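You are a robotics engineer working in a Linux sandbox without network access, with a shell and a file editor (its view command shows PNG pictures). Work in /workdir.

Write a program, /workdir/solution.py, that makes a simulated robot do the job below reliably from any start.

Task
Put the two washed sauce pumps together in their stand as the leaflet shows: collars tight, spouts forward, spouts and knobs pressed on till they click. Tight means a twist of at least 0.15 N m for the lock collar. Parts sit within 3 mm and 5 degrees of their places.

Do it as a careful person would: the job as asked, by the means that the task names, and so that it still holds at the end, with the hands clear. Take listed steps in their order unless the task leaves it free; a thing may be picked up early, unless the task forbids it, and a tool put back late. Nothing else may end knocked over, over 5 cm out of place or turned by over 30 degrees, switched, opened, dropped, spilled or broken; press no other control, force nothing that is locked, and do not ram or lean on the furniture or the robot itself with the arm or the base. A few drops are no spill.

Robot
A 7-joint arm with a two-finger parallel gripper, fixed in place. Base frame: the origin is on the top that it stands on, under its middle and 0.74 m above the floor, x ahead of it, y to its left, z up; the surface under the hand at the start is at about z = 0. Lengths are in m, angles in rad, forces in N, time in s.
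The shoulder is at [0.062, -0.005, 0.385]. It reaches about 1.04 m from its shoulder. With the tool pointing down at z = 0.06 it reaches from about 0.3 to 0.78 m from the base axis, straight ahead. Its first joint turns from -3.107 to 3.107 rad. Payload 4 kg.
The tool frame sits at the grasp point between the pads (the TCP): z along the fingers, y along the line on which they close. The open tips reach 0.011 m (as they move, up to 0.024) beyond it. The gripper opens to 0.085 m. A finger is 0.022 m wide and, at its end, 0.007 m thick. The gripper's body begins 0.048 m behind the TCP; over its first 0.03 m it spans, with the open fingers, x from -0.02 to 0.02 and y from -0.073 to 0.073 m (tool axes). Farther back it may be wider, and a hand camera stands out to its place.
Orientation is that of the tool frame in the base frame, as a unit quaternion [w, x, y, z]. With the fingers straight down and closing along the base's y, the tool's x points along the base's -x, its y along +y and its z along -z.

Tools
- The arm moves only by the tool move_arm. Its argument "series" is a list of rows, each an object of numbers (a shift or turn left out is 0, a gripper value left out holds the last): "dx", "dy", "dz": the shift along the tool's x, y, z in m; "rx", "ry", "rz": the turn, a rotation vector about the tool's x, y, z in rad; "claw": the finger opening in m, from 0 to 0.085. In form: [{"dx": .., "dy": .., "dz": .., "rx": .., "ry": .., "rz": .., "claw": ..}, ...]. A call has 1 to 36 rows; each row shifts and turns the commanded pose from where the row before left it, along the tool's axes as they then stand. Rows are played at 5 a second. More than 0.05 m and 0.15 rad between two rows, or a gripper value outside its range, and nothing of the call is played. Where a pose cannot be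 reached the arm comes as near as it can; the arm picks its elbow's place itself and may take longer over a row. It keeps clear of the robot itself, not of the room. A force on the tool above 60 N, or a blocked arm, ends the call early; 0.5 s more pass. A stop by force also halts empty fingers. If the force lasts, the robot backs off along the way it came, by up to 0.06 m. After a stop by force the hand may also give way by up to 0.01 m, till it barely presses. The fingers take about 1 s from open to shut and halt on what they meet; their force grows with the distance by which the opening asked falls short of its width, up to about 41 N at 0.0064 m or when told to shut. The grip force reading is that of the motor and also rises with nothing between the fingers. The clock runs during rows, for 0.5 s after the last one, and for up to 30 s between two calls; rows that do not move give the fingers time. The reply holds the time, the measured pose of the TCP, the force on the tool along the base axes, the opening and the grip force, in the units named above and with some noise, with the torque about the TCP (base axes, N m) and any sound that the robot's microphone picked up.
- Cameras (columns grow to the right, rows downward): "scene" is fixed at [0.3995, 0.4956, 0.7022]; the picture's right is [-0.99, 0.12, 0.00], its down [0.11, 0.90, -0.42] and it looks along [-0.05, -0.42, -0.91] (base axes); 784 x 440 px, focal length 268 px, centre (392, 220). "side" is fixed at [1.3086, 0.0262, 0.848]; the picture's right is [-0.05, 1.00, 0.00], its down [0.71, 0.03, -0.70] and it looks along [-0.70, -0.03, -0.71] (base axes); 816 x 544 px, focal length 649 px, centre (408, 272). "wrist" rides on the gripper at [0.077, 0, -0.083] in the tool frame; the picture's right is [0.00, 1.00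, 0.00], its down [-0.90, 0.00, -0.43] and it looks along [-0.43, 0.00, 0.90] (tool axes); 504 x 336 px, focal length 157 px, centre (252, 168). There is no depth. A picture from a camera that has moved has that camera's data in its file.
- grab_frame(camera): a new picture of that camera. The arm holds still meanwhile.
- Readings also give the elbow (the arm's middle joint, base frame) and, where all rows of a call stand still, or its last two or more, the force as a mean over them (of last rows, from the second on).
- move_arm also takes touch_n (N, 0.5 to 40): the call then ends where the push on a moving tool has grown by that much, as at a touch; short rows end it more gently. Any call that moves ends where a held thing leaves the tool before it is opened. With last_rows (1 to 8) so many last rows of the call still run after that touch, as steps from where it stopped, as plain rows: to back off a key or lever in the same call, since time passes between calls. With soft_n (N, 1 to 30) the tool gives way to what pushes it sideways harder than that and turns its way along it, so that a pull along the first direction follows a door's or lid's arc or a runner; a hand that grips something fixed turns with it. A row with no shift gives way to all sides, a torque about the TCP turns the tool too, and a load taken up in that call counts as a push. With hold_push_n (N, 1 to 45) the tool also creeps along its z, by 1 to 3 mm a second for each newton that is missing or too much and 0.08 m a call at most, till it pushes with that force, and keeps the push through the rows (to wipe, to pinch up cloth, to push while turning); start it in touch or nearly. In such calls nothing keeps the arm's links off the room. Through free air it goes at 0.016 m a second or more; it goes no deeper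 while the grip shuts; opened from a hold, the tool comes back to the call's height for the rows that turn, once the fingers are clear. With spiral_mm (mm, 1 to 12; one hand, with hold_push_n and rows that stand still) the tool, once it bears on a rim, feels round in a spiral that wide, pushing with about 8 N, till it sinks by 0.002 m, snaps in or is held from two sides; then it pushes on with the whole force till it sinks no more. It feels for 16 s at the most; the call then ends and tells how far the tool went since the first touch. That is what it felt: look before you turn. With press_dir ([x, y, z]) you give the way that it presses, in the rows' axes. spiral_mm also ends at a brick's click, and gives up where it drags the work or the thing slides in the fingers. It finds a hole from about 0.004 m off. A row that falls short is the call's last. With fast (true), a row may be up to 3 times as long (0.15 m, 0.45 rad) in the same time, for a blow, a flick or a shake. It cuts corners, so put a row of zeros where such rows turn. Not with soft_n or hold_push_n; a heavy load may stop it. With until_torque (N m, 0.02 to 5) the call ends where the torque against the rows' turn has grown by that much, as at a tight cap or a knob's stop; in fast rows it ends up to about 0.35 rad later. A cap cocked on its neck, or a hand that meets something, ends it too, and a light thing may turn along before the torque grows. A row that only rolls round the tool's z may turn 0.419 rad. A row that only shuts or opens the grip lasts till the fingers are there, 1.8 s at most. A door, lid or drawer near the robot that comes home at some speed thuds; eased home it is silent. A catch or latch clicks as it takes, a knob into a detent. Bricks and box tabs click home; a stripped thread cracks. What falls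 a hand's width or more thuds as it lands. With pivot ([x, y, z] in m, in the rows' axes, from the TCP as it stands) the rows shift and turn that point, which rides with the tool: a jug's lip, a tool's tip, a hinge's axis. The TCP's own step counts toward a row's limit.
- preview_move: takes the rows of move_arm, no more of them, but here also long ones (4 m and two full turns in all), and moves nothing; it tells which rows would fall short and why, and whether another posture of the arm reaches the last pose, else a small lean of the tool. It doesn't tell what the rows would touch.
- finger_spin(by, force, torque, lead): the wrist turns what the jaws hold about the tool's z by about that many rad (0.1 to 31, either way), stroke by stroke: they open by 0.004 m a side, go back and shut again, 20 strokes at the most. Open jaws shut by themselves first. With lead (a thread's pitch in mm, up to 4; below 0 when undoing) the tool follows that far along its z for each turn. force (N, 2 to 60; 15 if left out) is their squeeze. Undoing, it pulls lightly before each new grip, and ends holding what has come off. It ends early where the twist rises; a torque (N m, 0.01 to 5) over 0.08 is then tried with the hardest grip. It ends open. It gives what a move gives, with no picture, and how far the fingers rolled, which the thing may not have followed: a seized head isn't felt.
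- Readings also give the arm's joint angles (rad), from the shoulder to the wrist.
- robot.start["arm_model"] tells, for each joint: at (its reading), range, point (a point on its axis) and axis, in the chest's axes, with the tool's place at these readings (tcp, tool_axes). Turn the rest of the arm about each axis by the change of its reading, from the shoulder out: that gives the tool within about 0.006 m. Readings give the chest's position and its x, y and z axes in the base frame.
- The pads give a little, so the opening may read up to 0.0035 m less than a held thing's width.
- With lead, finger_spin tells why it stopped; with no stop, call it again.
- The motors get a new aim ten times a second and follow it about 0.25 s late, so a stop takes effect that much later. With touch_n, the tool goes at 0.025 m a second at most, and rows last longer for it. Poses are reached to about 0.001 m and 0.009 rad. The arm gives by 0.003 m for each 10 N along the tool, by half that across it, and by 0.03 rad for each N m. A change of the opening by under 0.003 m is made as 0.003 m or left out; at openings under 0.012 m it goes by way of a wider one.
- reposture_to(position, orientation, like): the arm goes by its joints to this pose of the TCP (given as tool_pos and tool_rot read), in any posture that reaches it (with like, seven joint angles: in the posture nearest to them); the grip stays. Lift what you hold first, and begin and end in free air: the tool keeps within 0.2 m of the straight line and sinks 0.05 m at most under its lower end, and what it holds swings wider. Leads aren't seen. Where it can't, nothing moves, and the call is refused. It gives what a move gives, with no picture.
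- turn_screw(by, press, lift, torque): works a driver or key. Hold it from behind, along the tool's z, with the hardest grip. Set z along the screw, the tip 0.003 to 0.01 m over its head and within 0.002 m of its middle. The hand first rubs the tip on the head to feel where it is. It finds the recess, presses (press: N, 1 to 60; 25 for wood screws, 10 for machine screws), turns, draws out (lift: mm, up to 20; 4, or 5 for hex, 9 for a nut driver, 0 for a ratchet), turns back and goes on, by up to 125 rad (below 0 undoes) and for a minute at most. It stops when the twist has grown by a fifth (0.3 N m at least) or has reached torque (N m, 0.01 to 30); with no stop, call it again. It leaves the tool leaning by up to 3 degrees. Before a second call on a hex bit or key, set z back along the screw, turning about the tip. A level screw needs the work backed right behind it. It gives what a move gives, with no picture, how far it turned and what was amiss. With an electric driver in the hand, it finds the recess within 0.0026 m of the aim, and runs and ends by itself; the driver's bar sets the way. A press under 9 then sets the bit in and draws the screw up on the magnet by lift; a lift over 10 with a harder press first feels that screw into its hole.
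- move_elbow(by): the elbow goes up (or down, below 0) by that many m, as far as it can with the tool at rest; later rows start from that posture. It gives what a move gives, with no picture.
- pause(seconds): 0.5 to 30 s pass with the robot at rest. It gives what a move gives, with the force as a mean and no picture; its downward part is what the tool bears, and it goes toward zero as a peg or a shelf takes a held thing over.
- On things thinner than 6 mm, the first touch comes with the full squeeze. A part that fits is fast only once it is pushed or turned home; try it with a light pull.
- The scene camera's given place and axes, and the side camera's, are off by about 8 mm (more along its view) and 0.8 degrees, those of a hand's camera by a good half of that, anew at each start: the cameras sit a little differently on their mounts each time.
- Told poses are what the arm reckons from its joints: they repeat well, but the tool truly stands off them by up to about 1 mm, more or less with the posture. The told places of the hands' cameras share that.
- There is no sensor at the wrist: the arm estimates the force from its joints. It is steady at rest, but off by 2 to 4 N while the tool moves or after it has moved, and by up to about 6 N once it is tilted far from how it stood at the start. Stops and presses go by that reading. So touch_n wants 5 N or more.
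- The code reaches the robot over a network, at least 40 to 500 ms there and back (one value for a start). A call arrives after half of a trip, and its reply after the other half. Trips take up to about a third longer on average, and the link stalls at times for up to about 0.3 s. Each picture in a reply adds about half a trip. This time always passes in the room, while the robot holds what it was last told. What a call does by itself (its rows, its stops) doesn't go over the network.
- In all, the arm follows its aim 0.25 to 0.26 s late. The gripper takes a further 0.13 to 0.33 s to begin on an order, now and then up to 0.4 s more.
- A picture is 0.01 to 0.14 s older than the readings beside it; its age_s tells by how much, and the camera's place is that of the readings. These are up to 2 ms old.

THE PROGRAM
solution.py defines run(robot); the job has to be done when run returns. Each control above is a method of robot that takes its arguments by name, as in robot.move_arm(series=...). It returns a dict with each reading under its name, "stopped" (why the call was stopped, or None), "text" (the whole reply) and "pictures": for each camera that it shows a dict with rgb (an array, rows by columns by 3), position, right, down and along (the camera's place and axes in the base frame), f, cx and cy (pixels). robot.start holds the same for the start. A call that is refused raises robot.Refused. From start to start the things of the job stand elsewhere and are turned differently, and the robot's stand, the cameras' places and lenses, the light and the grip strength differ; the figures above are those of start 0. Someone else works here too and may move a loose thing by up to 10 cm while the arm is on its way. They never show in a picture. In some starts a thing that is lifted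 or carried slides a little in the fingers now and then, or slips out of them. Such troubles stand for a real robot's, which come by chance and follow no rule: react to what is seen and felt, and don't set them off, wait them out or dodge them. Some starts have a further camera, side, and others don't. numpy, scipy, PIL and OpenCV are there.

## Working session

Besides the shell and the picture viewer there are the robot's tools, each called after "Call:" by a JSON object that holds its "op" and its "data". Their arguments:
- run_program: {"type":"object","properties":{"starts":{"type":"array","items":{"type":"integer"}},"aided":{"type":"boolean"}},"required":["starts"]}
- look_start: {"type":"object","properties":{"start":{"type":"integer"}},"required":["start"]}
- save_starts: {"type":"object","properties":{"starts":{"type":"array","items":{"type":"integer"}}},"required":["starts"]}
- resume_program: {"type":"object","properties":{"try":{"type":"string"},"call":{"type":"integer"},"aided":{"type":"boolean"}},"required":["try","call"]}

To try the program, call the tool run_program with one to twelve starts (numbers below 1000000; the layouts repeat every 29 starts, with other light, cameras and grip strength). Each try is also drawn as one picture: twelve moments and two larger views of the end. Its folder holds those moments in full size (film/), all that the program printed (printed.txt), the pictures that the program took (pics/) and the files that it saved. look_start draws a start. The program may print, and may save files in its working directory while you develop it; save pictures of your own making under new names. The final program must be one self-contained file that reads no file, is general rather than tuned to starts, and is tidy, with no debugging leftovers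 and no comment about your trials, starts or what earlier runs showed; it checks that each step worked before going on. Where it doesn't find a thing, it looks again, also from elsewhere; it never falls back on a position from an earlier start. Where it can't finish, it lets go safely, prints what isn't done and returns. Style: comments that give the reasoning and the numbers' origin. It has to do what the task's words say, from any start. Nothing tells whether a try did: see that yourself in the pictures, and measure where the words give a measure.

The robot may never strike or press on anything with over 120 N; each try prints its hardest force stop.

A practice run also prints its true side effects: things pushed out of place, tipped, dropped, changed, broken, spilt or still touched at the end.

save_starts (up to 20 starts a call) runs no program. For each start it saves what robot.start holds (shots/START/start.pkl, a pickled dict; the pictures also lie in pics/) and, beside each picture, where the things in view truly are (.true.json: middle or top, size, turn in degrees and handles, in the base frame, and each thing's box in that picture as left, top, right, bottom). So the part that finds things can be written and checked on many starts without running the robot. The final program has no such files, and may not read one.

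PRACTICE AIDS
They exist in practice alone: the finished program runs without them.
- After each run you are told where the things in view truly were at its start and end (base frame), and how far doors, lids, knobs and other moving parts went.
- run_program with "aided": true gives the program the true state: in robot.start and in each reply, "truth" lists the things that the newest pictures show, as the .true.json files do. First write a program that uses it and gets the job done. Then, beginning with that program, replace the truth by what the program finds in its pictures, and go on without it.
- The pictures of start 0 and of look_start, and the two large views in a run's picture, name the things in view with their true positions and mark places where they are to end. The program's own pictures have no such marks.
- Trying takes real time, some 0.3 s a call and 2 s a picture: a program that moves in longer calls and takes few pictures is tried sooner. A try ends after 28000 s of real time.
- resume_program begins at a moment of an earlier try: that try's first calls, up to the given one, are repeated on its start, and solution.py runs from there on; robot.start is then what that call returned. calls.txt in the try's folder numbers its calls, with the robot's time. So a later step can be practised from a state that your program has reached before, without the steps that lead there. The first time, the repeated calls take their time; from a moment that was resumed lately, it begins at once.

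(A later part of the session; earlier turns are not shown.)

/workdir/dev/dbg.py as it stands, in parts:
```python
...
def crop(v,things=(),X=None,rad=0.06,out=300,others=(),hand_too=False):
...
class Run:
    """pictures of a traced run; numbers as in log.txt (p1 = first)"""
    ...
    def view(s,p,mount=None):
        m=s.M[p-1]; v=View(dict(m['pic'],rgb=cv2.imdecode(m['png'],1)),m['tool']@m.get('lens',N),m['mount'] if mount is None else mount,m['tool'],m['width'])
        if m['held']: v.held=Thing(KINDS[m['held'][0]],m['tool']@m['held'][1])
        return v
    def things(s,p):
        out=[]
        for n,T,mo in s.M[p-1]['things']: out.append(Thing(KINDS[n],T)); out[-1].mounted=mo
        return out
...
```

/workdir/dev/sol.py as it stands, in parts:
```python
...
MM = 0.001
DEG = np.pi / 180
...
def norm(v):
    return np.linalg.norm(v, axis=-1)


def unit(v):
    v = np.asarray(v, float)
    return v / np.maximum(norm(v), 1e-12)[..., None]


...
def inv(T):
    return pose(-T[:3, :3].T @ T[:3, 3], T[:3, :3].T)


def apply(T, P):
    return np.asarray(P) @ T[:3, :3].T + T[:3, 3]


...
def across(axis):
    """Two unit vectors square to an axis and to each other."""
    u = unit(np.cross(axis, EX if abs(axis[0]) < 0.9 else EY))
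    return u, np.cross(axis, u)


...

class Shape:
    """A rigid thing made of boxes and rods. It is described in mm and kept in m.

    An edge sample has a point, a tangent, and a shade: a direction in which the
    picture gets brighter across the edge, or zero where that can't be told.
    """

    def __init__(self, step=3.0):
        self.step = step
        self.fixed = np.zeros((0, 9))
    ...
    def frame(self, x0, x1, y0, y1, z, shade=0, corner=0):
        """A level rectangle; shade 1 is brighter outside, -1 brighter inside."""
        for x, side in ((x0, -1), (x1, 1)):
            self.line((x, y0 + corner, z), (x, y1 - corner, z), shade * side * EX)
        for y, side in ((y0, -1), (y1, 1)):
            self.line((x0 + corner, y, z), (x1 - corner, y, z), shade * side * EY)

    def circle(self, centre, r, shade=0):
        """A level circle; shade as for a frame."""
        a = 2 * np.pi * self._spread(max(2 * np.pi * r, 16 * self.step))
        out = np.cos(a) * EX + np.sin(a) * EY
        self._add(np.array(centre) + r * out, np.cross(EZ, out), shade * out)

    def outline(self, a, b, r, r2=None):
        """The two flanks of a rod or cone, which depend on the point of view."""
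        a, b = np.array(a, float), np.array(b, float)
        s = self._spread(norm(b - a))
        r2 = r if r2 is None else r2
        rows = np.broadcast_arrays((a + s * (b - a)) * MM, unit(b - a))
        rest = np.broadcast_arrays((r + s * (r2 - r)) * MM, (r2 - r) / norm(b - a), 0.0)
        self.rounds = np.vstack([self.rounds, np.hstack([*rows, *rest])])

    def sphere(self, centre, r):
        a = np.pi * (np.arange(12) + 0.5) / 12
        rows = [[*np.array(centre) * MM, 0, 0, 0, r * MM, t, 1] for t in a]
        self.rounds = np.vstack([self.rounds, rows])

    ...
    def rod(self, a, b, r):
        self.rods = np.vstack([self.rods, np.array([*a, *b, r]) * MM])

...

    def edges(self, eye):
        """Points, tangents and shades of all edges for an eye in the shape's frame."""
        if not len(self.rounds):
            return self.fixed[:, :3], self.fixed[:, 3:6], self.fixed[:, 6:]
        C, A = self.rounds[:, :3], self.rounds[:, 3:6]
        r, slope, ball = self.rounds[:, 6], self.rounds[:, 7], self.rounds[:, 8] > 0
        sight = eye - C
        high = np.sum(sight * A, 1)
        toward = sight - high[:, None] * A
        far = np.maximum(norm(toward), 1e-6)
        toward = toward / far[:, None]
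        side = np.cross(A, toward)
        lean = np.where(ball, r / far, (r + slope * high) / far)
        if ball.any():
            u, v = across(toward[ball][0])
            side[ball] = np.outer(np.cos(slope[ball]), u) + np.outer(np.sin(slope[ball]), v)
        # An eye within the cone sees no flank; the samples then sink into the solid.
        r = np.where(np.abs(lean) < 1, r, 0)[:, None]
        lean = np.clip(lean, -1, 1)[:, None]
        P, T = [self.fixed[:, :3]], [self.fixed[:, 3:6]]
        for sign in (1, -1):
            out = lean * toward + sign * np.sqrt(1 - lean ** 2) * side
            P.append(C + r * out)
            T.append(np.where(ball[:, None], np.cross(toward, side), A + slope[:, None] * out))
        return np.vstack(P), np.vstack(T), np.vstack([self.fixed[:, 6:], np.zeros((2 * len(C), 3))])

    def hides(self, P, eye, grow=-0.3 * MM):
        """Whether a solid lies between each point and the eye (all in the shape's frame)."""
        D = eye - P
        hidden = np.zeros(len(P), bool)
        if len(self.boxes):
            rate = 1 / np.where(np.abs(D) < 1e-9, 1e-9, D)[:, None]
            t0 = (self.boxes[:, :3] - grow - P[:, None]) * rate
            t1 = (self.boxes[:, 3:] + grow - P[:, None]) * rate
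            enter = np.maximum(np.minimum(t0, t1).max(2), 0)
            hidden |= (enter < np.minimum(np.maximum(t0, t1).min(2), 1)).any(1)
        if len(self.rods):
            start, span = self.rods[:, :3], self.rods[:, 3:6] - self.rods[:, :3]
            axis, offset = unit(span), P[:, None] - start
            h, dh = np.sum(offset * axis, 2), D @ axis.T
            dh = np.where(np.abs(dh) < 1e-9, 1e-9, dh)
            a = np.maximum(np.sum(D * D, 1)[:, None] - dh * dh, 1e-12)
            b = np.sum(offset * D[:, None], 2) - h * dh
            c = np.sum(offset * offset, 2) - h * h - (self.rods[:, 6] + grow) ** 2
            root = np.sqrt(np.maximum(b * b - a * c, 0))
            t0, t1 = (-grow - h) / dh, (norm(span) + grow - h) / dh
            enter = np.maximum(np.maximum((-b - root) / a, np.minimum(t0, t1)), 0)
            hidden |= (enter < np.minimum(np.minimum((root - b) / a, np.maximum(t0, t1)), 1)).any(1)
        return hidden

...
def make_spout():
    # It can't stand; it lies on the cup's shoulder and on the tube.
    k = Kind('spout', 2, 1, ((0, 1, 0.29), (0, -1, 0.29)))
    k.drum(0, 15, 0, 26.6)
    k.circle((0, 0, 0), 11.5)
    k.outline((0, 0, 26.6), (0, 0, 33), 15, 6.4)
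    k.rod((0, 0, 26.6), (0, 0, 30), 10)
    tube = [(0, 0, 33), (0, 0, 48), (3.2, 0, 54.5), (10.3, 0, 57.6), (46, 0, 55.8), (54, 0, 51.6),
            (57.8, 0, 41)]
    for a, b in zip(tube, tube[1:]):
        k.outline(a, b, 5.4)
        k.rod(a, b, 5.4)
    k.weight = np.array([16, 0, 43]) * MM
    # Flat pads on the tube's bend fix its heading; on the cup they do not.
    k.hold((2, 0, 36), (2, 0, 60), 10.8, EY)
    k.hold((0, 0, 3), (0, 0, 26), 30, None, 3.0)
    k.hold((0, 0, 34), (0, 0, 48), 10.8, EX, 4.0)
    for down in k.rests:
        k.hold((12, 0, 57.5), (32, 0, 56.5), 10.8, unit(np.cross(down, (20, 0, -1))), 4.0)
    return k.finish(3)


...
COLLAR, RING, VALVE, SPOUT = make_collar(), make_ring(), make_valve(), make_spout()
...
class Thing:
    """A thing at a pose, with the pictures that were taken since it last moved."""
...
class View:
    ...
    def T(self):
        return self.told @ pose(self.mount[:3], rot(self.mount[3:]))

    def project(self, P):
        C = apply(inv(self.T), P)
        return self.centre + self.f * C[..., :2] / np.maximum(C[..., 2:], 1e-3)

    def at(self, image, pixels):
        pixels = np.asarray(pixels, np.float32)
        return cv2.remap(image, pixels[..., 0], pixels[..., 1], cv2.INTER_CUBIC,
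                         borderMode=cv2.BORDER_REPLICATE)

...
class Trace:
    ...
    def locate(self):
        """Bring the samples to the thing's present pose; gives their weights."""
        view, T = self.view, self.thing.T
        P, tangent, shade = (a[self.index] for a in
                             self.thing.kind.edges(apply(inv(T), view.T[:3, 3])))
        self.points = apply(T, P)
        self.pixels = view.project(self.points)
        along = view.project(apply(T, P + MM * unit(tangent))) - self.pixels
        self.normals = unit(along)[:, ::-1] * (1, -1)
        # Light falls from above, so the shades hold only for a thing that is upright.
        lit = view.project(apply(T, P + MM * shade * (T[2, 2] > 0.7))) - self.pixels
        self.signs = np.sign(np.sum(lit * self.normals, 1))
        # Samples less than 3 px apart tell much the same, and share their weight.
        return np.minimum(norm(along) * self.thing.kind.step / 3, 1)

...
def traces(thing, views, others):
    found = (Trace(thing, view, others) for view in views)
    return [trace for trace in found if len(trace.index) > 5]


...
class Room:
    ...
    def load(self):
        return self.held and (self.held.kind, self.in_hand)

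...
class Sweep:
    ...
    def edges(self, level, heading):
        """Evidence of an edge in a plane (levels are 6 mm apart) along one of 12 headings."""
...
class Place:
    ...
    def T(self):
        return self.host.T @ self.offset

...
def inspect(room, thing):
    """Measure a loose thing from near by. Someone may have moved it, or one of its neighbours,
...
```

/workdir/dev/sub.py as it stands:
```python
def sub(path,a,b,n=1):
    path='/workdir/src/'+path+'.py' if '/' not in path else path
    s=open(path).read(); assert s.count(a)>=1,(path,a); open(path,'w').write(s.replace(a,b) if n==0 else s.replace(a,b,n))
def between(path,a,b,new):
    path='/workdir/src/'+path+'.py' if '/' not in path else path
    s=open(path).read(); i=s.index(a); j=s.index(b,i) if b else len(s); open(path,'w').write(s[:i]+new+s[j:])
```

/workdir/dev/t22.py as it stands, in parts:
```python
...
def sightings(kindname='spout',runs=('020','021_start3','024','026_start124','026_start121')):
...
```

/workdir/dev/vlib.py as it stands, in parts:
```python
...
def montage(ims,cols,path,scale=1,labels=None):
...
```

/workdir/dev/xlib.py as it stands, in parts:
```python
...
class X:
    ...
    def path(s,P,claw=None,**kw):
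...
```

View /tmp/a.png

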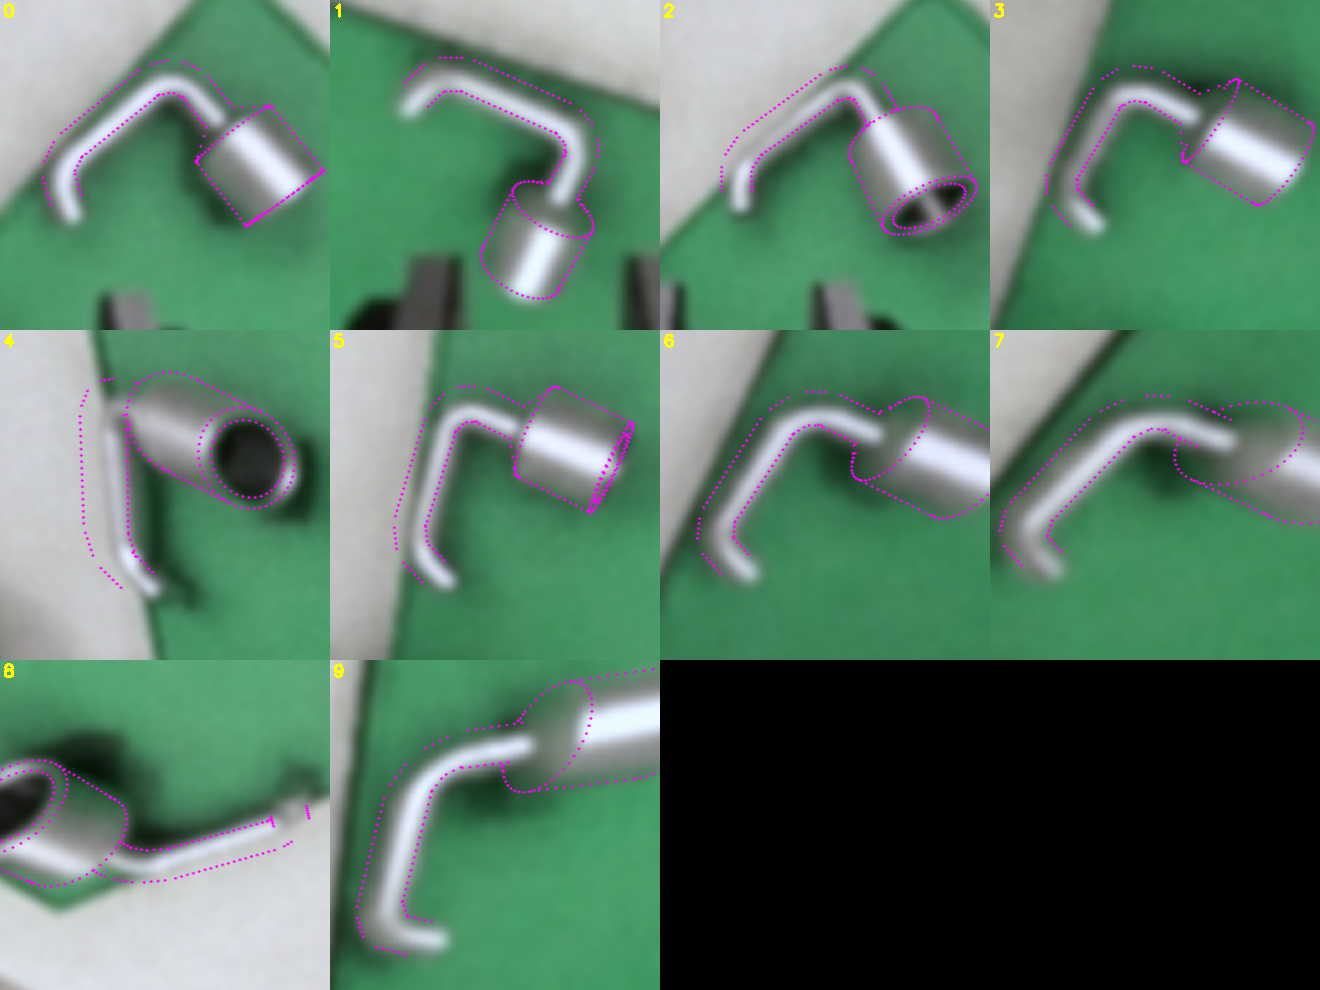

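```bash
cd /workdir/dev && cat > /tmp/q.py <<'E'
import sys,time; sys.path.insert(0,'/workdir/dev')
from dbg import *
for s in range(29):
    for f in sorted(glob.glob(f'/workdir/shots/{s}/pics/*scene*.true.json')):
        J=json.load(open(f)); J=J if isinstance(J,list) else J.get('things',J)
        for t in J:
            if 'spout' in t['name']: print(s,{k:v for k,v in t.items() if k not in('name','box')})
E
python3 /tmp/q.py | head -40
cat > /tmp/q2.py <<'E'
import sys,time; sys.path.insert(0,'/workdir/dev')
from dbg import *
R=Run('026_start124')
ims=[]
for p in (146,147,148,149,150,151,152,153,154,155,156,172):
    v=R.view(p); T=R.things(p+1 if p in(146,151,155) else p)
    t=v.held or min([t for t in T if t.kind is SPOUT],key=lambda t:norm(t.middle-v.T[:3,3]))
    ims.append(crop(v,[],t.middle,0.05,330))
montage(ims,4,'/tmp/a.png')
E
python3 /tmp/q2.py
```

```text
0 {'centre': [0.628, 0.281, 0.04], 'size': [0.03, 0.078, 0.064], 'yaw': 45.0, 'tilt': 0, 'foot_top_z': [0.008, 0.072]}
1 {'centre': [0.448, 0.354, 0.013], 'size': [0.03, 0.078, 0.064], 'yaw': 82.0, 'tilt': 108, 'foot_top_z': [-0.011, 0.037]}
2 {'centre': [0.427, -0.014, 0.015], 'size': [0.03, 0.078, 0.064], 'yaw': 121.0, 'tilt': 109, 'foot_top_z': [-0.013, 0.043]}
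3 {'centre': [0.284, 0.133, 0.04], 'size': [0.03, 0.078, 0.064], 'yaw': 135.0, 'tilt': 0, 'foot_top_z': [0.008, 0.072]}
4 {'centre': [0.249, 0.098, 0.04], 'size': [0.03, 0.078, 0.064], 'yaw': 135.0, 'tilt': 0, 'foot_top_z': [0.008, 0.072]}
5 {'centre': [0.649, 0.112, 0.013], 'size': [0.03, 0.078, 0.064], 'yaw': -140.0, 'tilt': 108, 'foot_top_z': [-0.011, 0.037]}
6 {'centre': [0.295, 0.115, 0.04], 'size': [0.03, 0.078, 0.064], 'yaw': 139.0, 'tilt': 0, 'foot_top_z': [0.008, 0.072]}
7 {'centre': [0.293, 0.361, 0.013], 'size': [0.03, 0.078, 0.064], 'yaw': 75.0, 'tilt': 108, 'foot_top_z': [-0.011, 0.037]}
8 {'centre': [0.723, 0.277, 0.013], 'size': [0.03, 0.078, 0.064], 'yaw': 124.0, 'tilt': 108, 'foot_top_z': [-0.012, 0.038]}
9 {'centre': [0.227, 0.21, 0.013], 'size': [0.03, 0.078, 0.064], 'yaw': 1.0, 'tilt': 108, 'foot_top_z': [-0.011, 0.037]}
10 {'centre': [0.284, 0.133, 0.04], 'size': [0.03, 0.078, 0.064], 'yaw': 135.0, 'tilt': 0, 'foot_top_z': [0.008, 0.072]}
11 {'centre': [0.256, 0.214, 0.018], 'size': [0.03, 0.078, 0.064], 'yaw': 159.0, 'tilt': 106, 'foot_top_z': [-0.013, 0.048]}
12 {'centre': [0.259, 0.023, 0.013], 'size': [0.03, 0.078, 0.064], 'yaw': -176.0, 'tilt': 108, 'foot_top_z': [-0.011, 0.037]}
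13 {'centre': [0.495, 0.138, 0.02], 'size': [0.03, 0.078, 0.064], 'yaw': 76.0, 'tilt': 106, 'foot_top_z': [-0.003, 0.044]}
14 {'centre': [0.459, -0.303, 0.013], 'size': [0.03, 0.078, 0.064], 'yaw': 14.0, 'tilt': 108, 'foot_top_z': [-0.011, 0.037]}
15 {'centre': [0.284, 0.133, 0.04], 'size': [0.03, 0.078, 0.064], 'yaw': 135.0, 'tilt': 0, 'foot_top_z': [0.008, 0.072]}
16 {'centre': [0.458, -0.044, 0.013], 'size': [0.03, 0.078, 0.064], 'yaw': -111.0, 'tilt': 108, 'foot_top_z': [-0.011, 0.037]}
17 {'centre': [0.193, -0.005, 0.013], 'size': [0.03, 0.078, 0.064], 'yaw': -144.0, 'tilt': 108, 'foot_top_z': [-0.011, 0.037]}
18 {'centre': [0.32, 0.098, 0.04], 'size': [0.03, 0.078, 0.064], 'yaw': 135.0, 'tilt': 0, 'foot_top_z': [0.008, 0.072]}
19 {'centre': [0.284, 0.133, 0.04], 'size': [0.03, 0.078, 0.064], 'yaw': 135.0, 'tilt': 0, 'foot_top_z': [0.008, 0.072]}
20 {'centre': [0.212, 0.112, 0.014], 'size': [0.03, 0.078, 0.064], 'yaw': -106.0, 'tilt': 109, 'foot_top_z': [-0.013, 0.041]}
21 {'centre': [0.192, 0.388, 0.013], 'size': [0.03, 0.078, 0.064], 'yaw': -160.0, 'tilt': 108, 'foot_top_z': [-0.011, 0.037]}
22 {'centre': [0.249, 0.168, 0.04], 'size': [0.03, 0.078, 0.064], 'yaw': 135.0, 'tilt': 0, 'foot_top_z': [0.008, 0.072]}
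23 {'centre': [0.802, -0.512, 0.013], 'size': [0.03, 0.078, 0.064], 'yaw': -104.0, 'tilt': 108, 'foot_top_z': [-0.011, 0.037]}
24 {'centre': [0.211, 0.069, 0.013], 'size': [0.03, 0.078, 0.064], 'yaw': -139.0, 'tilt': 108, 'foot_top_z': [-0.011, 0.037]}
25 {'centre': [0.284, 0.204, 0.04], 'size': [0.03, 0.078, 0.064], 'yaw': 135.0, 'tilt': 0, 'foot_top_z': [0.008, 0.072]}
26 {'centre': [0.206, 0.107, 0.013], 'size': [0.03, 0.078, 0.064], 'yaw': -86.0, 'tilt': 108, 'foot_top_z': [-0.011, 0.037]}
27 {'centre': [0.284, 0.133, 0.04], 'size': [0.03, 0.078, 0.064], 'yaw': 135.0, 'tilt': 0, 'foot_top_z': [0.008, 0.072]}
28 {'centre': [0.502, 0.151, 0.018], 'size': [0.03, 0.078, 0.064], 'yaw': -19.0, 'tilt': 105, 'foot_top_z': [-0.012, 0.048]}
```

View /tmp/a.png

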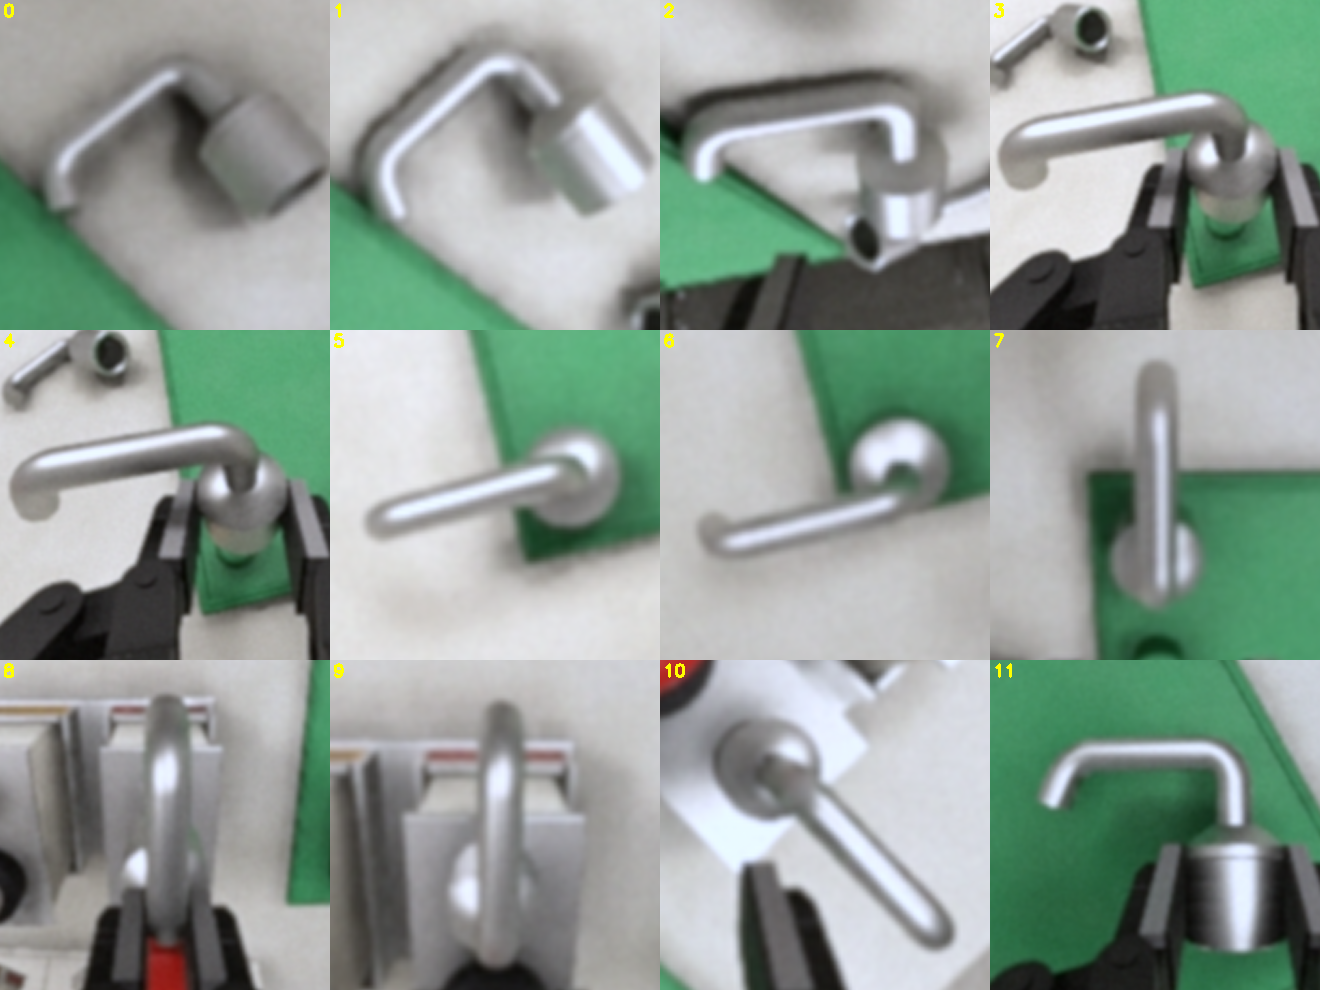

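```bash
cd /workdir/dev && cat > /tmp/q2.py <<'E'
import sys,time; sys.path.insert(0,'/workdir/dev')
from dbg import *
R=Run('026_start124')
def rect(v,T,s=6.5):
    x,z=np.meshgrid(np.arange(-25,75,1/s),np.arange(75,-10,-1/s))
    P=np.stack([x,0*x,z],-1)*MM
    im=v.at(v.image,v.project(apply(T,P))).clip(0,255).astype(np.uint8)
    for g in range(-20,75,10):
        for h in range(0,75,10): cv2.drawMarker(im,(int((g+25)*s),int((75-h)*s)),(255,255,0),cv2.MARKER_CROSS,5)
    t=Thing(SPOUT,T)
    for tr in traces(t,[v],[]):
        tr.locate(); e=apply(inv(T),v.T[:3,3]); Q=apply(inv(T),tr.points); Q=e+(Q-e)*(e[1]/(e[1]-Q[:,1:2]))
        for q in Q/MM: cv2.circle(im,(int((q[0]+25)*s),int((75-q[2])*s)),1,(255,0,255),-1)
    return im
ims=[]
for p in (172,173):
    v=R.view(p); ims.append(rect(v,v.tool@R.M[p]['held'][1] if R.M[p]['held'] else v.held.T))
for p,q in ((180,182),(181,182)):
    t=[t for t in R.things(q) if t.kind is SPOUT and not t.mounted][0]
    ims.append(rect(R.view(p),t.T))
montage(ims,2,'/tmp/a.png')
E
python3 /tmp/q2.py
```

```text
(no output)
```

View /tmp/a.png

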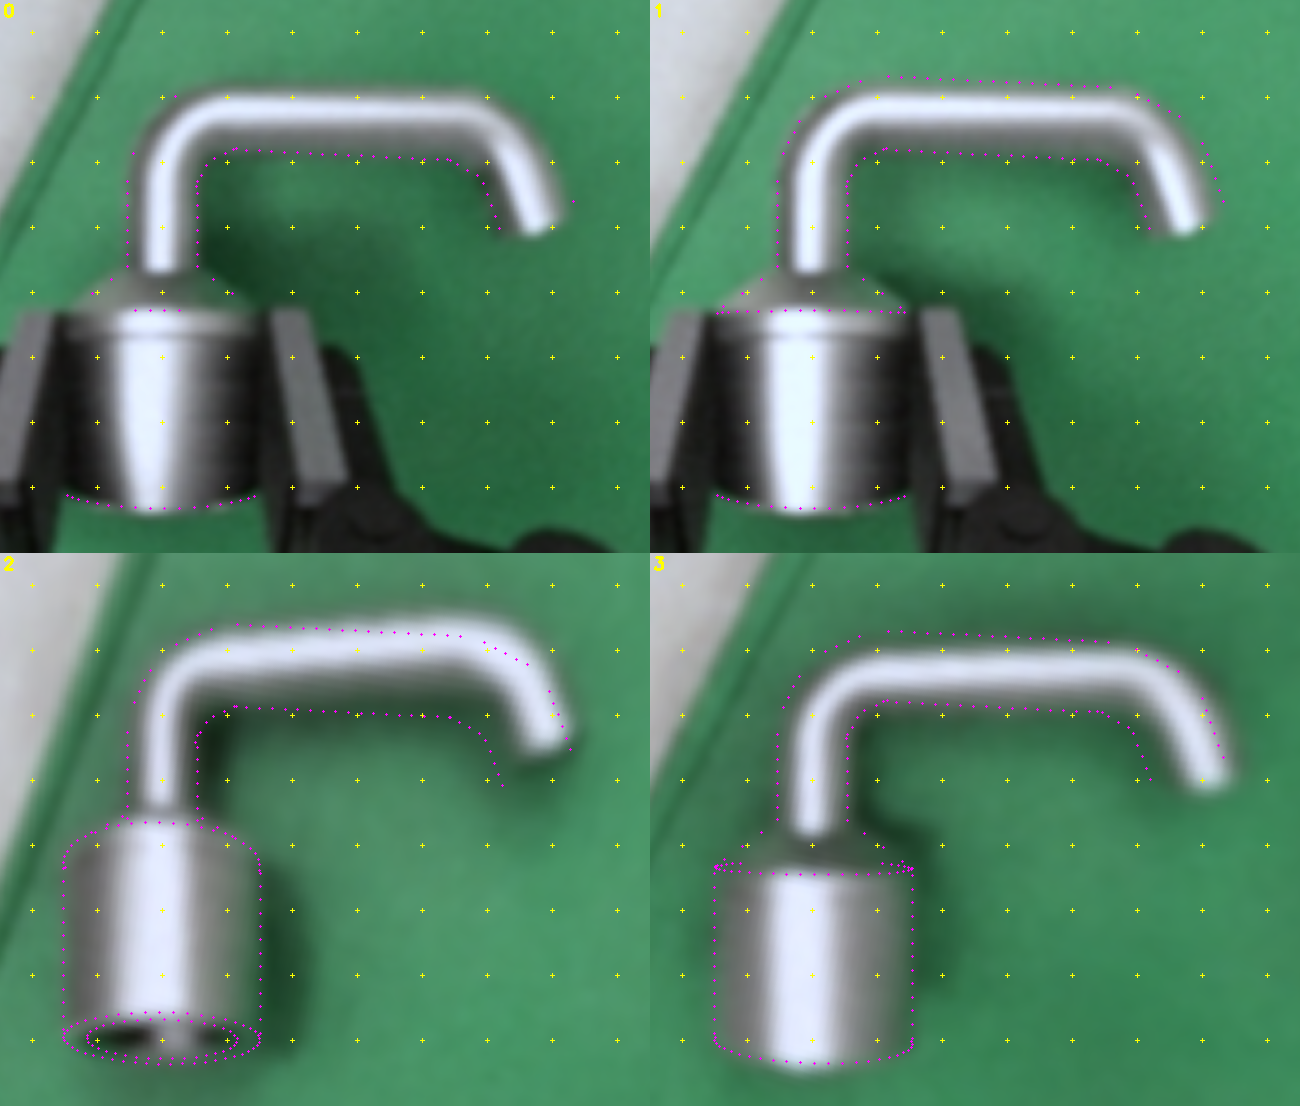

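```bash
cd /workdir/dev && cat > /tmp/q2.py <<'E'
import sys,time; sys.path.insert(0,'/workdir/dev')
from t22 import *
S=sightings()
print([s[0] for s in S])
ims=[]
for name,V,sp,others,tr in [S[i] for i in (0,2,4,6,8,10,12,14) if i<len(S)]:
    v=V[1]; ims.append(crop(v,[],sp.middle,0.05,330))
    px=v.f*11*MM/norm(sp.middle-v.T[:3,3]); k=int(round(px*0.6))|1
    d=copy.copy(v); d.image=cv2.morphologyEx(v.image,cv2.MORPH_OPEN,cv2.getStructuringElement(cv2.MORPH_ELLIPSE,(k,k)))
    ims.append(crop(d,[],sp.middle,0.05,330)); print(name,px,k)
montage(ims,4,'/tmp/a.png')
E
python3 /tmp/q2.py
```

```text
['020 p117', '020 p123', '020 p128', 'rt3 p142', 'rt3 p148', 'rt3 p153', '024 p105', '024 p145', '024 p155', '124 p147', '124 p152', '124 p158', '124 p164', '124 p170', '124 p175', '124 p181', '121 p145', '121 p150', '121 p155', '121 p161', '121 p183']
020 p117 9.256216801426591 7
020 p128 9.295687041633187 7
rt3 p148 8.435571008470935 5
024 p105 8.910114148171324 5
024 p155 8.89242514118157 5
124 p152 9.305168547084525 7
124 p164 9.304814105094682 7
124 p175 9.25648317135345 7
```

View /tmp/a.png

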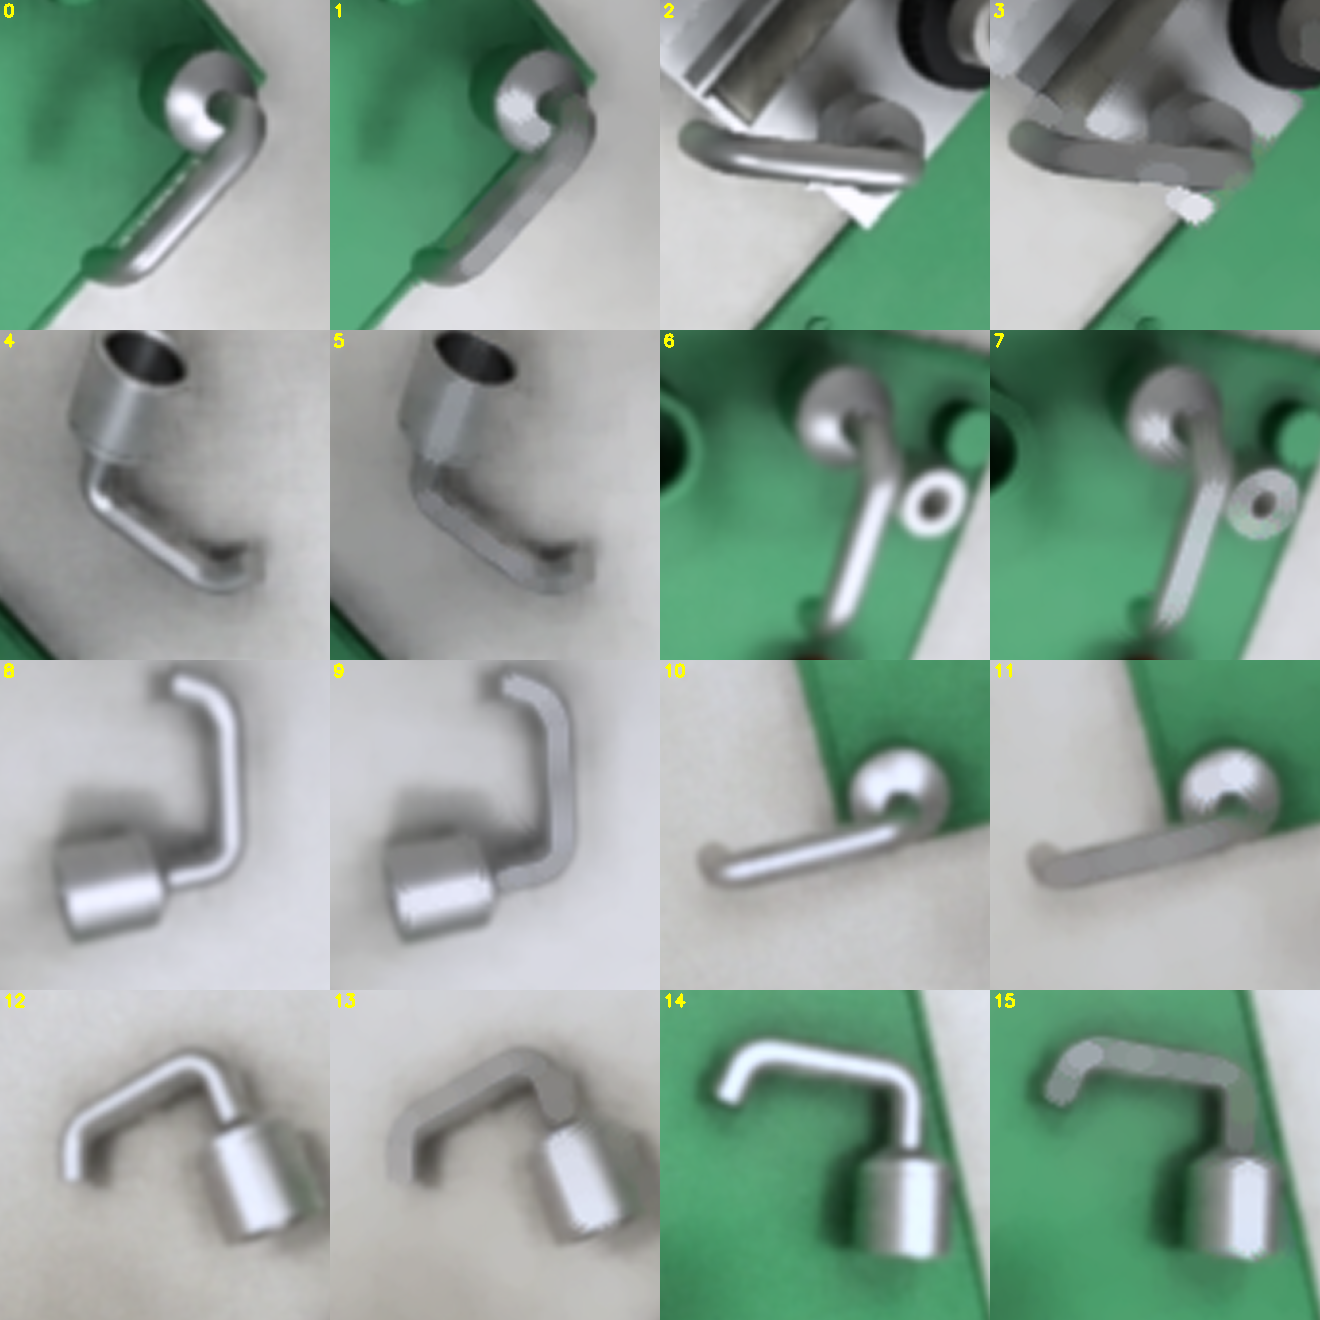

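```bash
cd /workdir && cp -r src /tmp/src_ctx7_start && cat > /tmp/e.py <<'E'
import sys; sys.path.insert(0,'/workdir/dev')
from sub import *
f='b_shape'
import inspect; print(inspect.getsource(sub)); print(inspect.getsource(between))
E
python3 /tmp/e.py; grep -n "\.edges(" src/*.py; grep -n "rounds" src/*.py; cat build.py
```

```text
def sub(path,a,b,n=1):
    path='/workdir/src/'+path+'.py' if '/' not in path else path
    s=open(path).read(); assert s.count(a)>=1,(path,a); open(path,'w').write(s.replace(a,b) if n==0 else s.replace(a,b,n))

def between(path,a,b,new):
    path='/workdir/src/'+path+'.py' if '/' not in path else path
    s=open(path).read(); i=s.index(a); j=s.index(b,i) if b else len(s); open(path,'w').write(s[:i]+new+s[j:])

src/d_vision.py:119:        P = thing.kind.edges(local_eye)[0]
src/d_vision.py:135:                             self.thing.kind.edges(apply(inv(T), view.T[:3, 3])))
src/g_find.py:61:        P, tangent, _ = kind.edges(eye)
src/g_find.py:72:            total[here] += self.edges(max(z, 0), heading % 12)[there]
src/b_shape.py:17:        self.rounds = np.zeros((0, 9))
src/b_shape.py:53:        self.rounds = np.vstack([self.rounds, np.hstack([*rows, *rest])])
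src/b_shape.py:58:        self.rounds = np.vstack([self.rounds, rows])
src/b_shape.py:76:        if not len(self.rounds):
src/b_shape.py:78:        C, A = self.rounds[:, :3], self.rounds[:, 3:6]
src/b_shape.py:79:        r, slope, ball = self.rounds[:, 6], self.rounds[:, 7], self.rounds[:, 8] > 0
src/j_handle.py:21:    grounds = [MAT_TOP / 2]
src/j_handle.py:23:        grounds.insert(0 if point[2] > 0.1 and left_out else 1, PLATE_TOP)
src/j_handle.py:25:    for fallen, ground in itertools.product((False, True)[kind in room.lost:], grounds):
import glob,sys
src=''.join(open(f).read() for f in sorted(glob.glob('/workdir/src/*.py')))
open('/workdir/dev/sol.py','w').write(src)
if len(sys.argv)>1:
    open('/workdir/solution.py','w').write(src if sys.argv[1]=='final' else "import sys\nsys.path.insert(0,'/workdir/dev')\n"+src+open('/workdir/dev/'+sys.argv[1]+'.py').read())
```

```bash
cd /workdir && cat > /tmp/e.py <<'E'
import sys; sys.path.insert(0,'/workdir/dev')
from sub import *
f='b_shape'
sub(f,'''class Shape:
''','''# What the samples along a round solid stand for.
FLANK, SPHERE, POLISHED = range(3)
# Polished steel mirrors the ceiling's light where its face is within these angles of the right
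# slant: round the tube, and along it.
GLINT_WIDTH, GLINT_LENGTH = 22 * DEG, 25 * DEG


class Shape:
''')
sub(f,'''def outline(self, a, b, r, r2=None):
        """The two flanks of a rod or cone, which depend on the point of view."""''','''def outline(self, a, b, r, r2=None, sort=FLANK):
        """The two flanks of a rod or cone, which depend on the point of view."""''')
sub(f,'(r2 - r) / norm(b - a), 0.0)','(r2 - r) / norm(b - a), sort)')
sub(f,'r * MM, t, 1] for t in a]','r * MM, t, SPHERE] for t in a]')
between(f,'    def edges(self, eye):','    def hides(','''    def edges(self, eye, zenith):
        """Points, tangents and shades of all edges; eye and zenith are in the shape's frame."""
        # Light falls from above, so the fixed shades hold only for a thing that is upright.
        P, T, shades = [self.fixed[:, :3]], [self.fixed[:, 3:6]], [self.fixed[:, 6:] * (zenith[2] > 0.7)]
        C, A, (r, slope, sort) = self.rounds[:, :3], self.rounds[:, 3:6], self.rounds[:, 6:].T
        sight, ball = eye - C, sort == SPHERE
        high = np.sum(sight * A, 1)
        toward = sight - high[:, None] * A
        far = np.maximum(norm(toward), 1e-6)
        toward = toward / far[:, None]
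        lean = np.where(ball, r / far, (r + slope * high) / far)
        # On a thin polished tube the glint is far plainer than the flanks, and stands in for them.
        mirror = unit(unit(sight) + zenith)
        slant = np.sum(mirror * A, 1)
        glint = (sort == POLISHED) & (np.abs(slant) < np.sin(GLINT_LENGTH))
        toward[glint], lean[glint] = unit(mirror - slant[:, None] * A)[glint], np.cos(GLINT_WIDTH)
        side = np.cross(A, toward)
        if ball.any():
            u, v = across(toward[ball][0])
            side[ball] = np.outer(np.cos(slope[ball]), u) + np.outer(np.sin(slope[ball]), v)
        # An eye within the cone sees no flank; the samples then sink into the solid.
        r = np.where(np.abs(lean) < 1, r, 0)[:, None]
        lean = np.clip(lean, -1, 1)[:, None]
        for sign in (1, -1):
            out = lean * toward + sign * np.sqrt(1 - lean ** 2) * side
            P.append(C + r * out)
            T.append(np.where(ball[:, None], np.cross(toward, side), A + slope[:, None] * out))
            shades.append(-sign * side * glint[:, None])
        return np.vstack(P), np.vstack(T), np.vstack(shades)

''')
sub('d_vision','thing.kind.edges(local_eye)[0]','thing.kind.edges(local_eye, thing.T[2, :3])[0]')
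sub('d_vision','self.thing.kind.edges(apply(inv(T), view.T[:3, 3])))','self.thing.kind.edges(apply(inv(T), view.T[:3, 3]), T[2, :3]))')
sub('d_vision','''        # Light falls from above, so the shades hold only for a thing that is upright.
        lit = view.project(apply(T, P + MM * shade * (T[2, 2] > 0.7))) - self.pixels''','''        lit = view.project(apply(T, P + MM * shade)) - self.pixels''')
sub('g_find','kind.edges(eye)','kind.edges(eye, T[2, :3])')
between('c_models','    tube = [(0, 0, 33)','    k.weight','''    tube = [(0, 0, 33), (0, 0, 48), (3, 0, 55), (10, 0, 58), (46, 0, 58), (53.5, 0, 53), (58, 0, 41)]
    for a, b in zip(tube, tube[1:]):
        k.outline(a, b, 5.5, sort=POLISHED)
        k.rod(a, b, 5.5)
''')
E
python3 /tmp/e.py; python3 build.py; cd dev; python3 t22.py
```

```text
020 p117 upright
020 p123 free 0.61 [-0.8  0.  -1.5] [-0.01  0.95 -0.3 ] laid 0.60 [-1.  -0.3 -0.1] [-0.    0.96 -0.29] 0.05s yaw diff 1.2
020 p128 upright
rt3 p142 upright
rt3 p148 free 0.52  [ 0.01  0.96 -0.28] laid 0.53  [-0.    0.96 -0.29] 0.05s yaw diff 0.6
rt3 p153 upright
024 p105 upright
024 p145 upright
024 p155 free 0.26  [ 0.1   0.98 -0.16] laid 0.58  [ 0.    0.96 -0.29] 0.05s yaw diff 12.6
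124 p147 free 0.48 [ 1.4 -2.4 -0.1] [ 0.1   0.95 -0.29] laid 0.50 [ 1.2 -2.4 -0.1] [ 0.    0.96 -0.29] 0.05s yaw diff 5.8
124 p152 upright
124 p158 free 0.54  [-0.03  0.95 -0.31] laid 0.53  [-0.    0.96 -0.29] 0.05s yaw diff 2.3
124 p164 free 0.55  [-0.02  0.95 -0.32] laid 0.53  [-0.    0.96 -0.29] 0.05s yaw diff 2.4
124 p170 free 0.55  [-0.02  0.95 -0.32] laid 0.53  [-0.    0.96 -0.29] 0.05s yaw diff 2.5
124 p175 free 0.50  [ 0.01  0.99 -0.12] laid 0.53  [ 0.    0.96 -0.29] 0.04s yaw diff 10.0
124 p181 free 0.56  [ 0.    0.95 -0.32] laid 0.55  [ 0.    0.96 -0.29] 0.05s yaw diff 2.6
121 p145 free 0.50 [ 1.4  0.7 -0.2] [-0.03  0.94 -0.34] laid 0.48 [ 2.   1.3 -0.1] [-0.    0.96 -0.29] 0.05s yaw diff 3.9
121 p150 free 0.52 [ 0.3  2.  -0.8] [ 0.    0.94 -0.34] laid 0.51 [ 0.7  2.3 -0.1] [-0.    0.96 -0.29] 0.04s yaw diff 3.9
121 p155 upright
121 p161 upright
121 p183 free 0.56  [-0.02  0.95 -0.32] laid 0.56  [-0.    0.96 -0.29] 0.05s yaw diff 2.7
```

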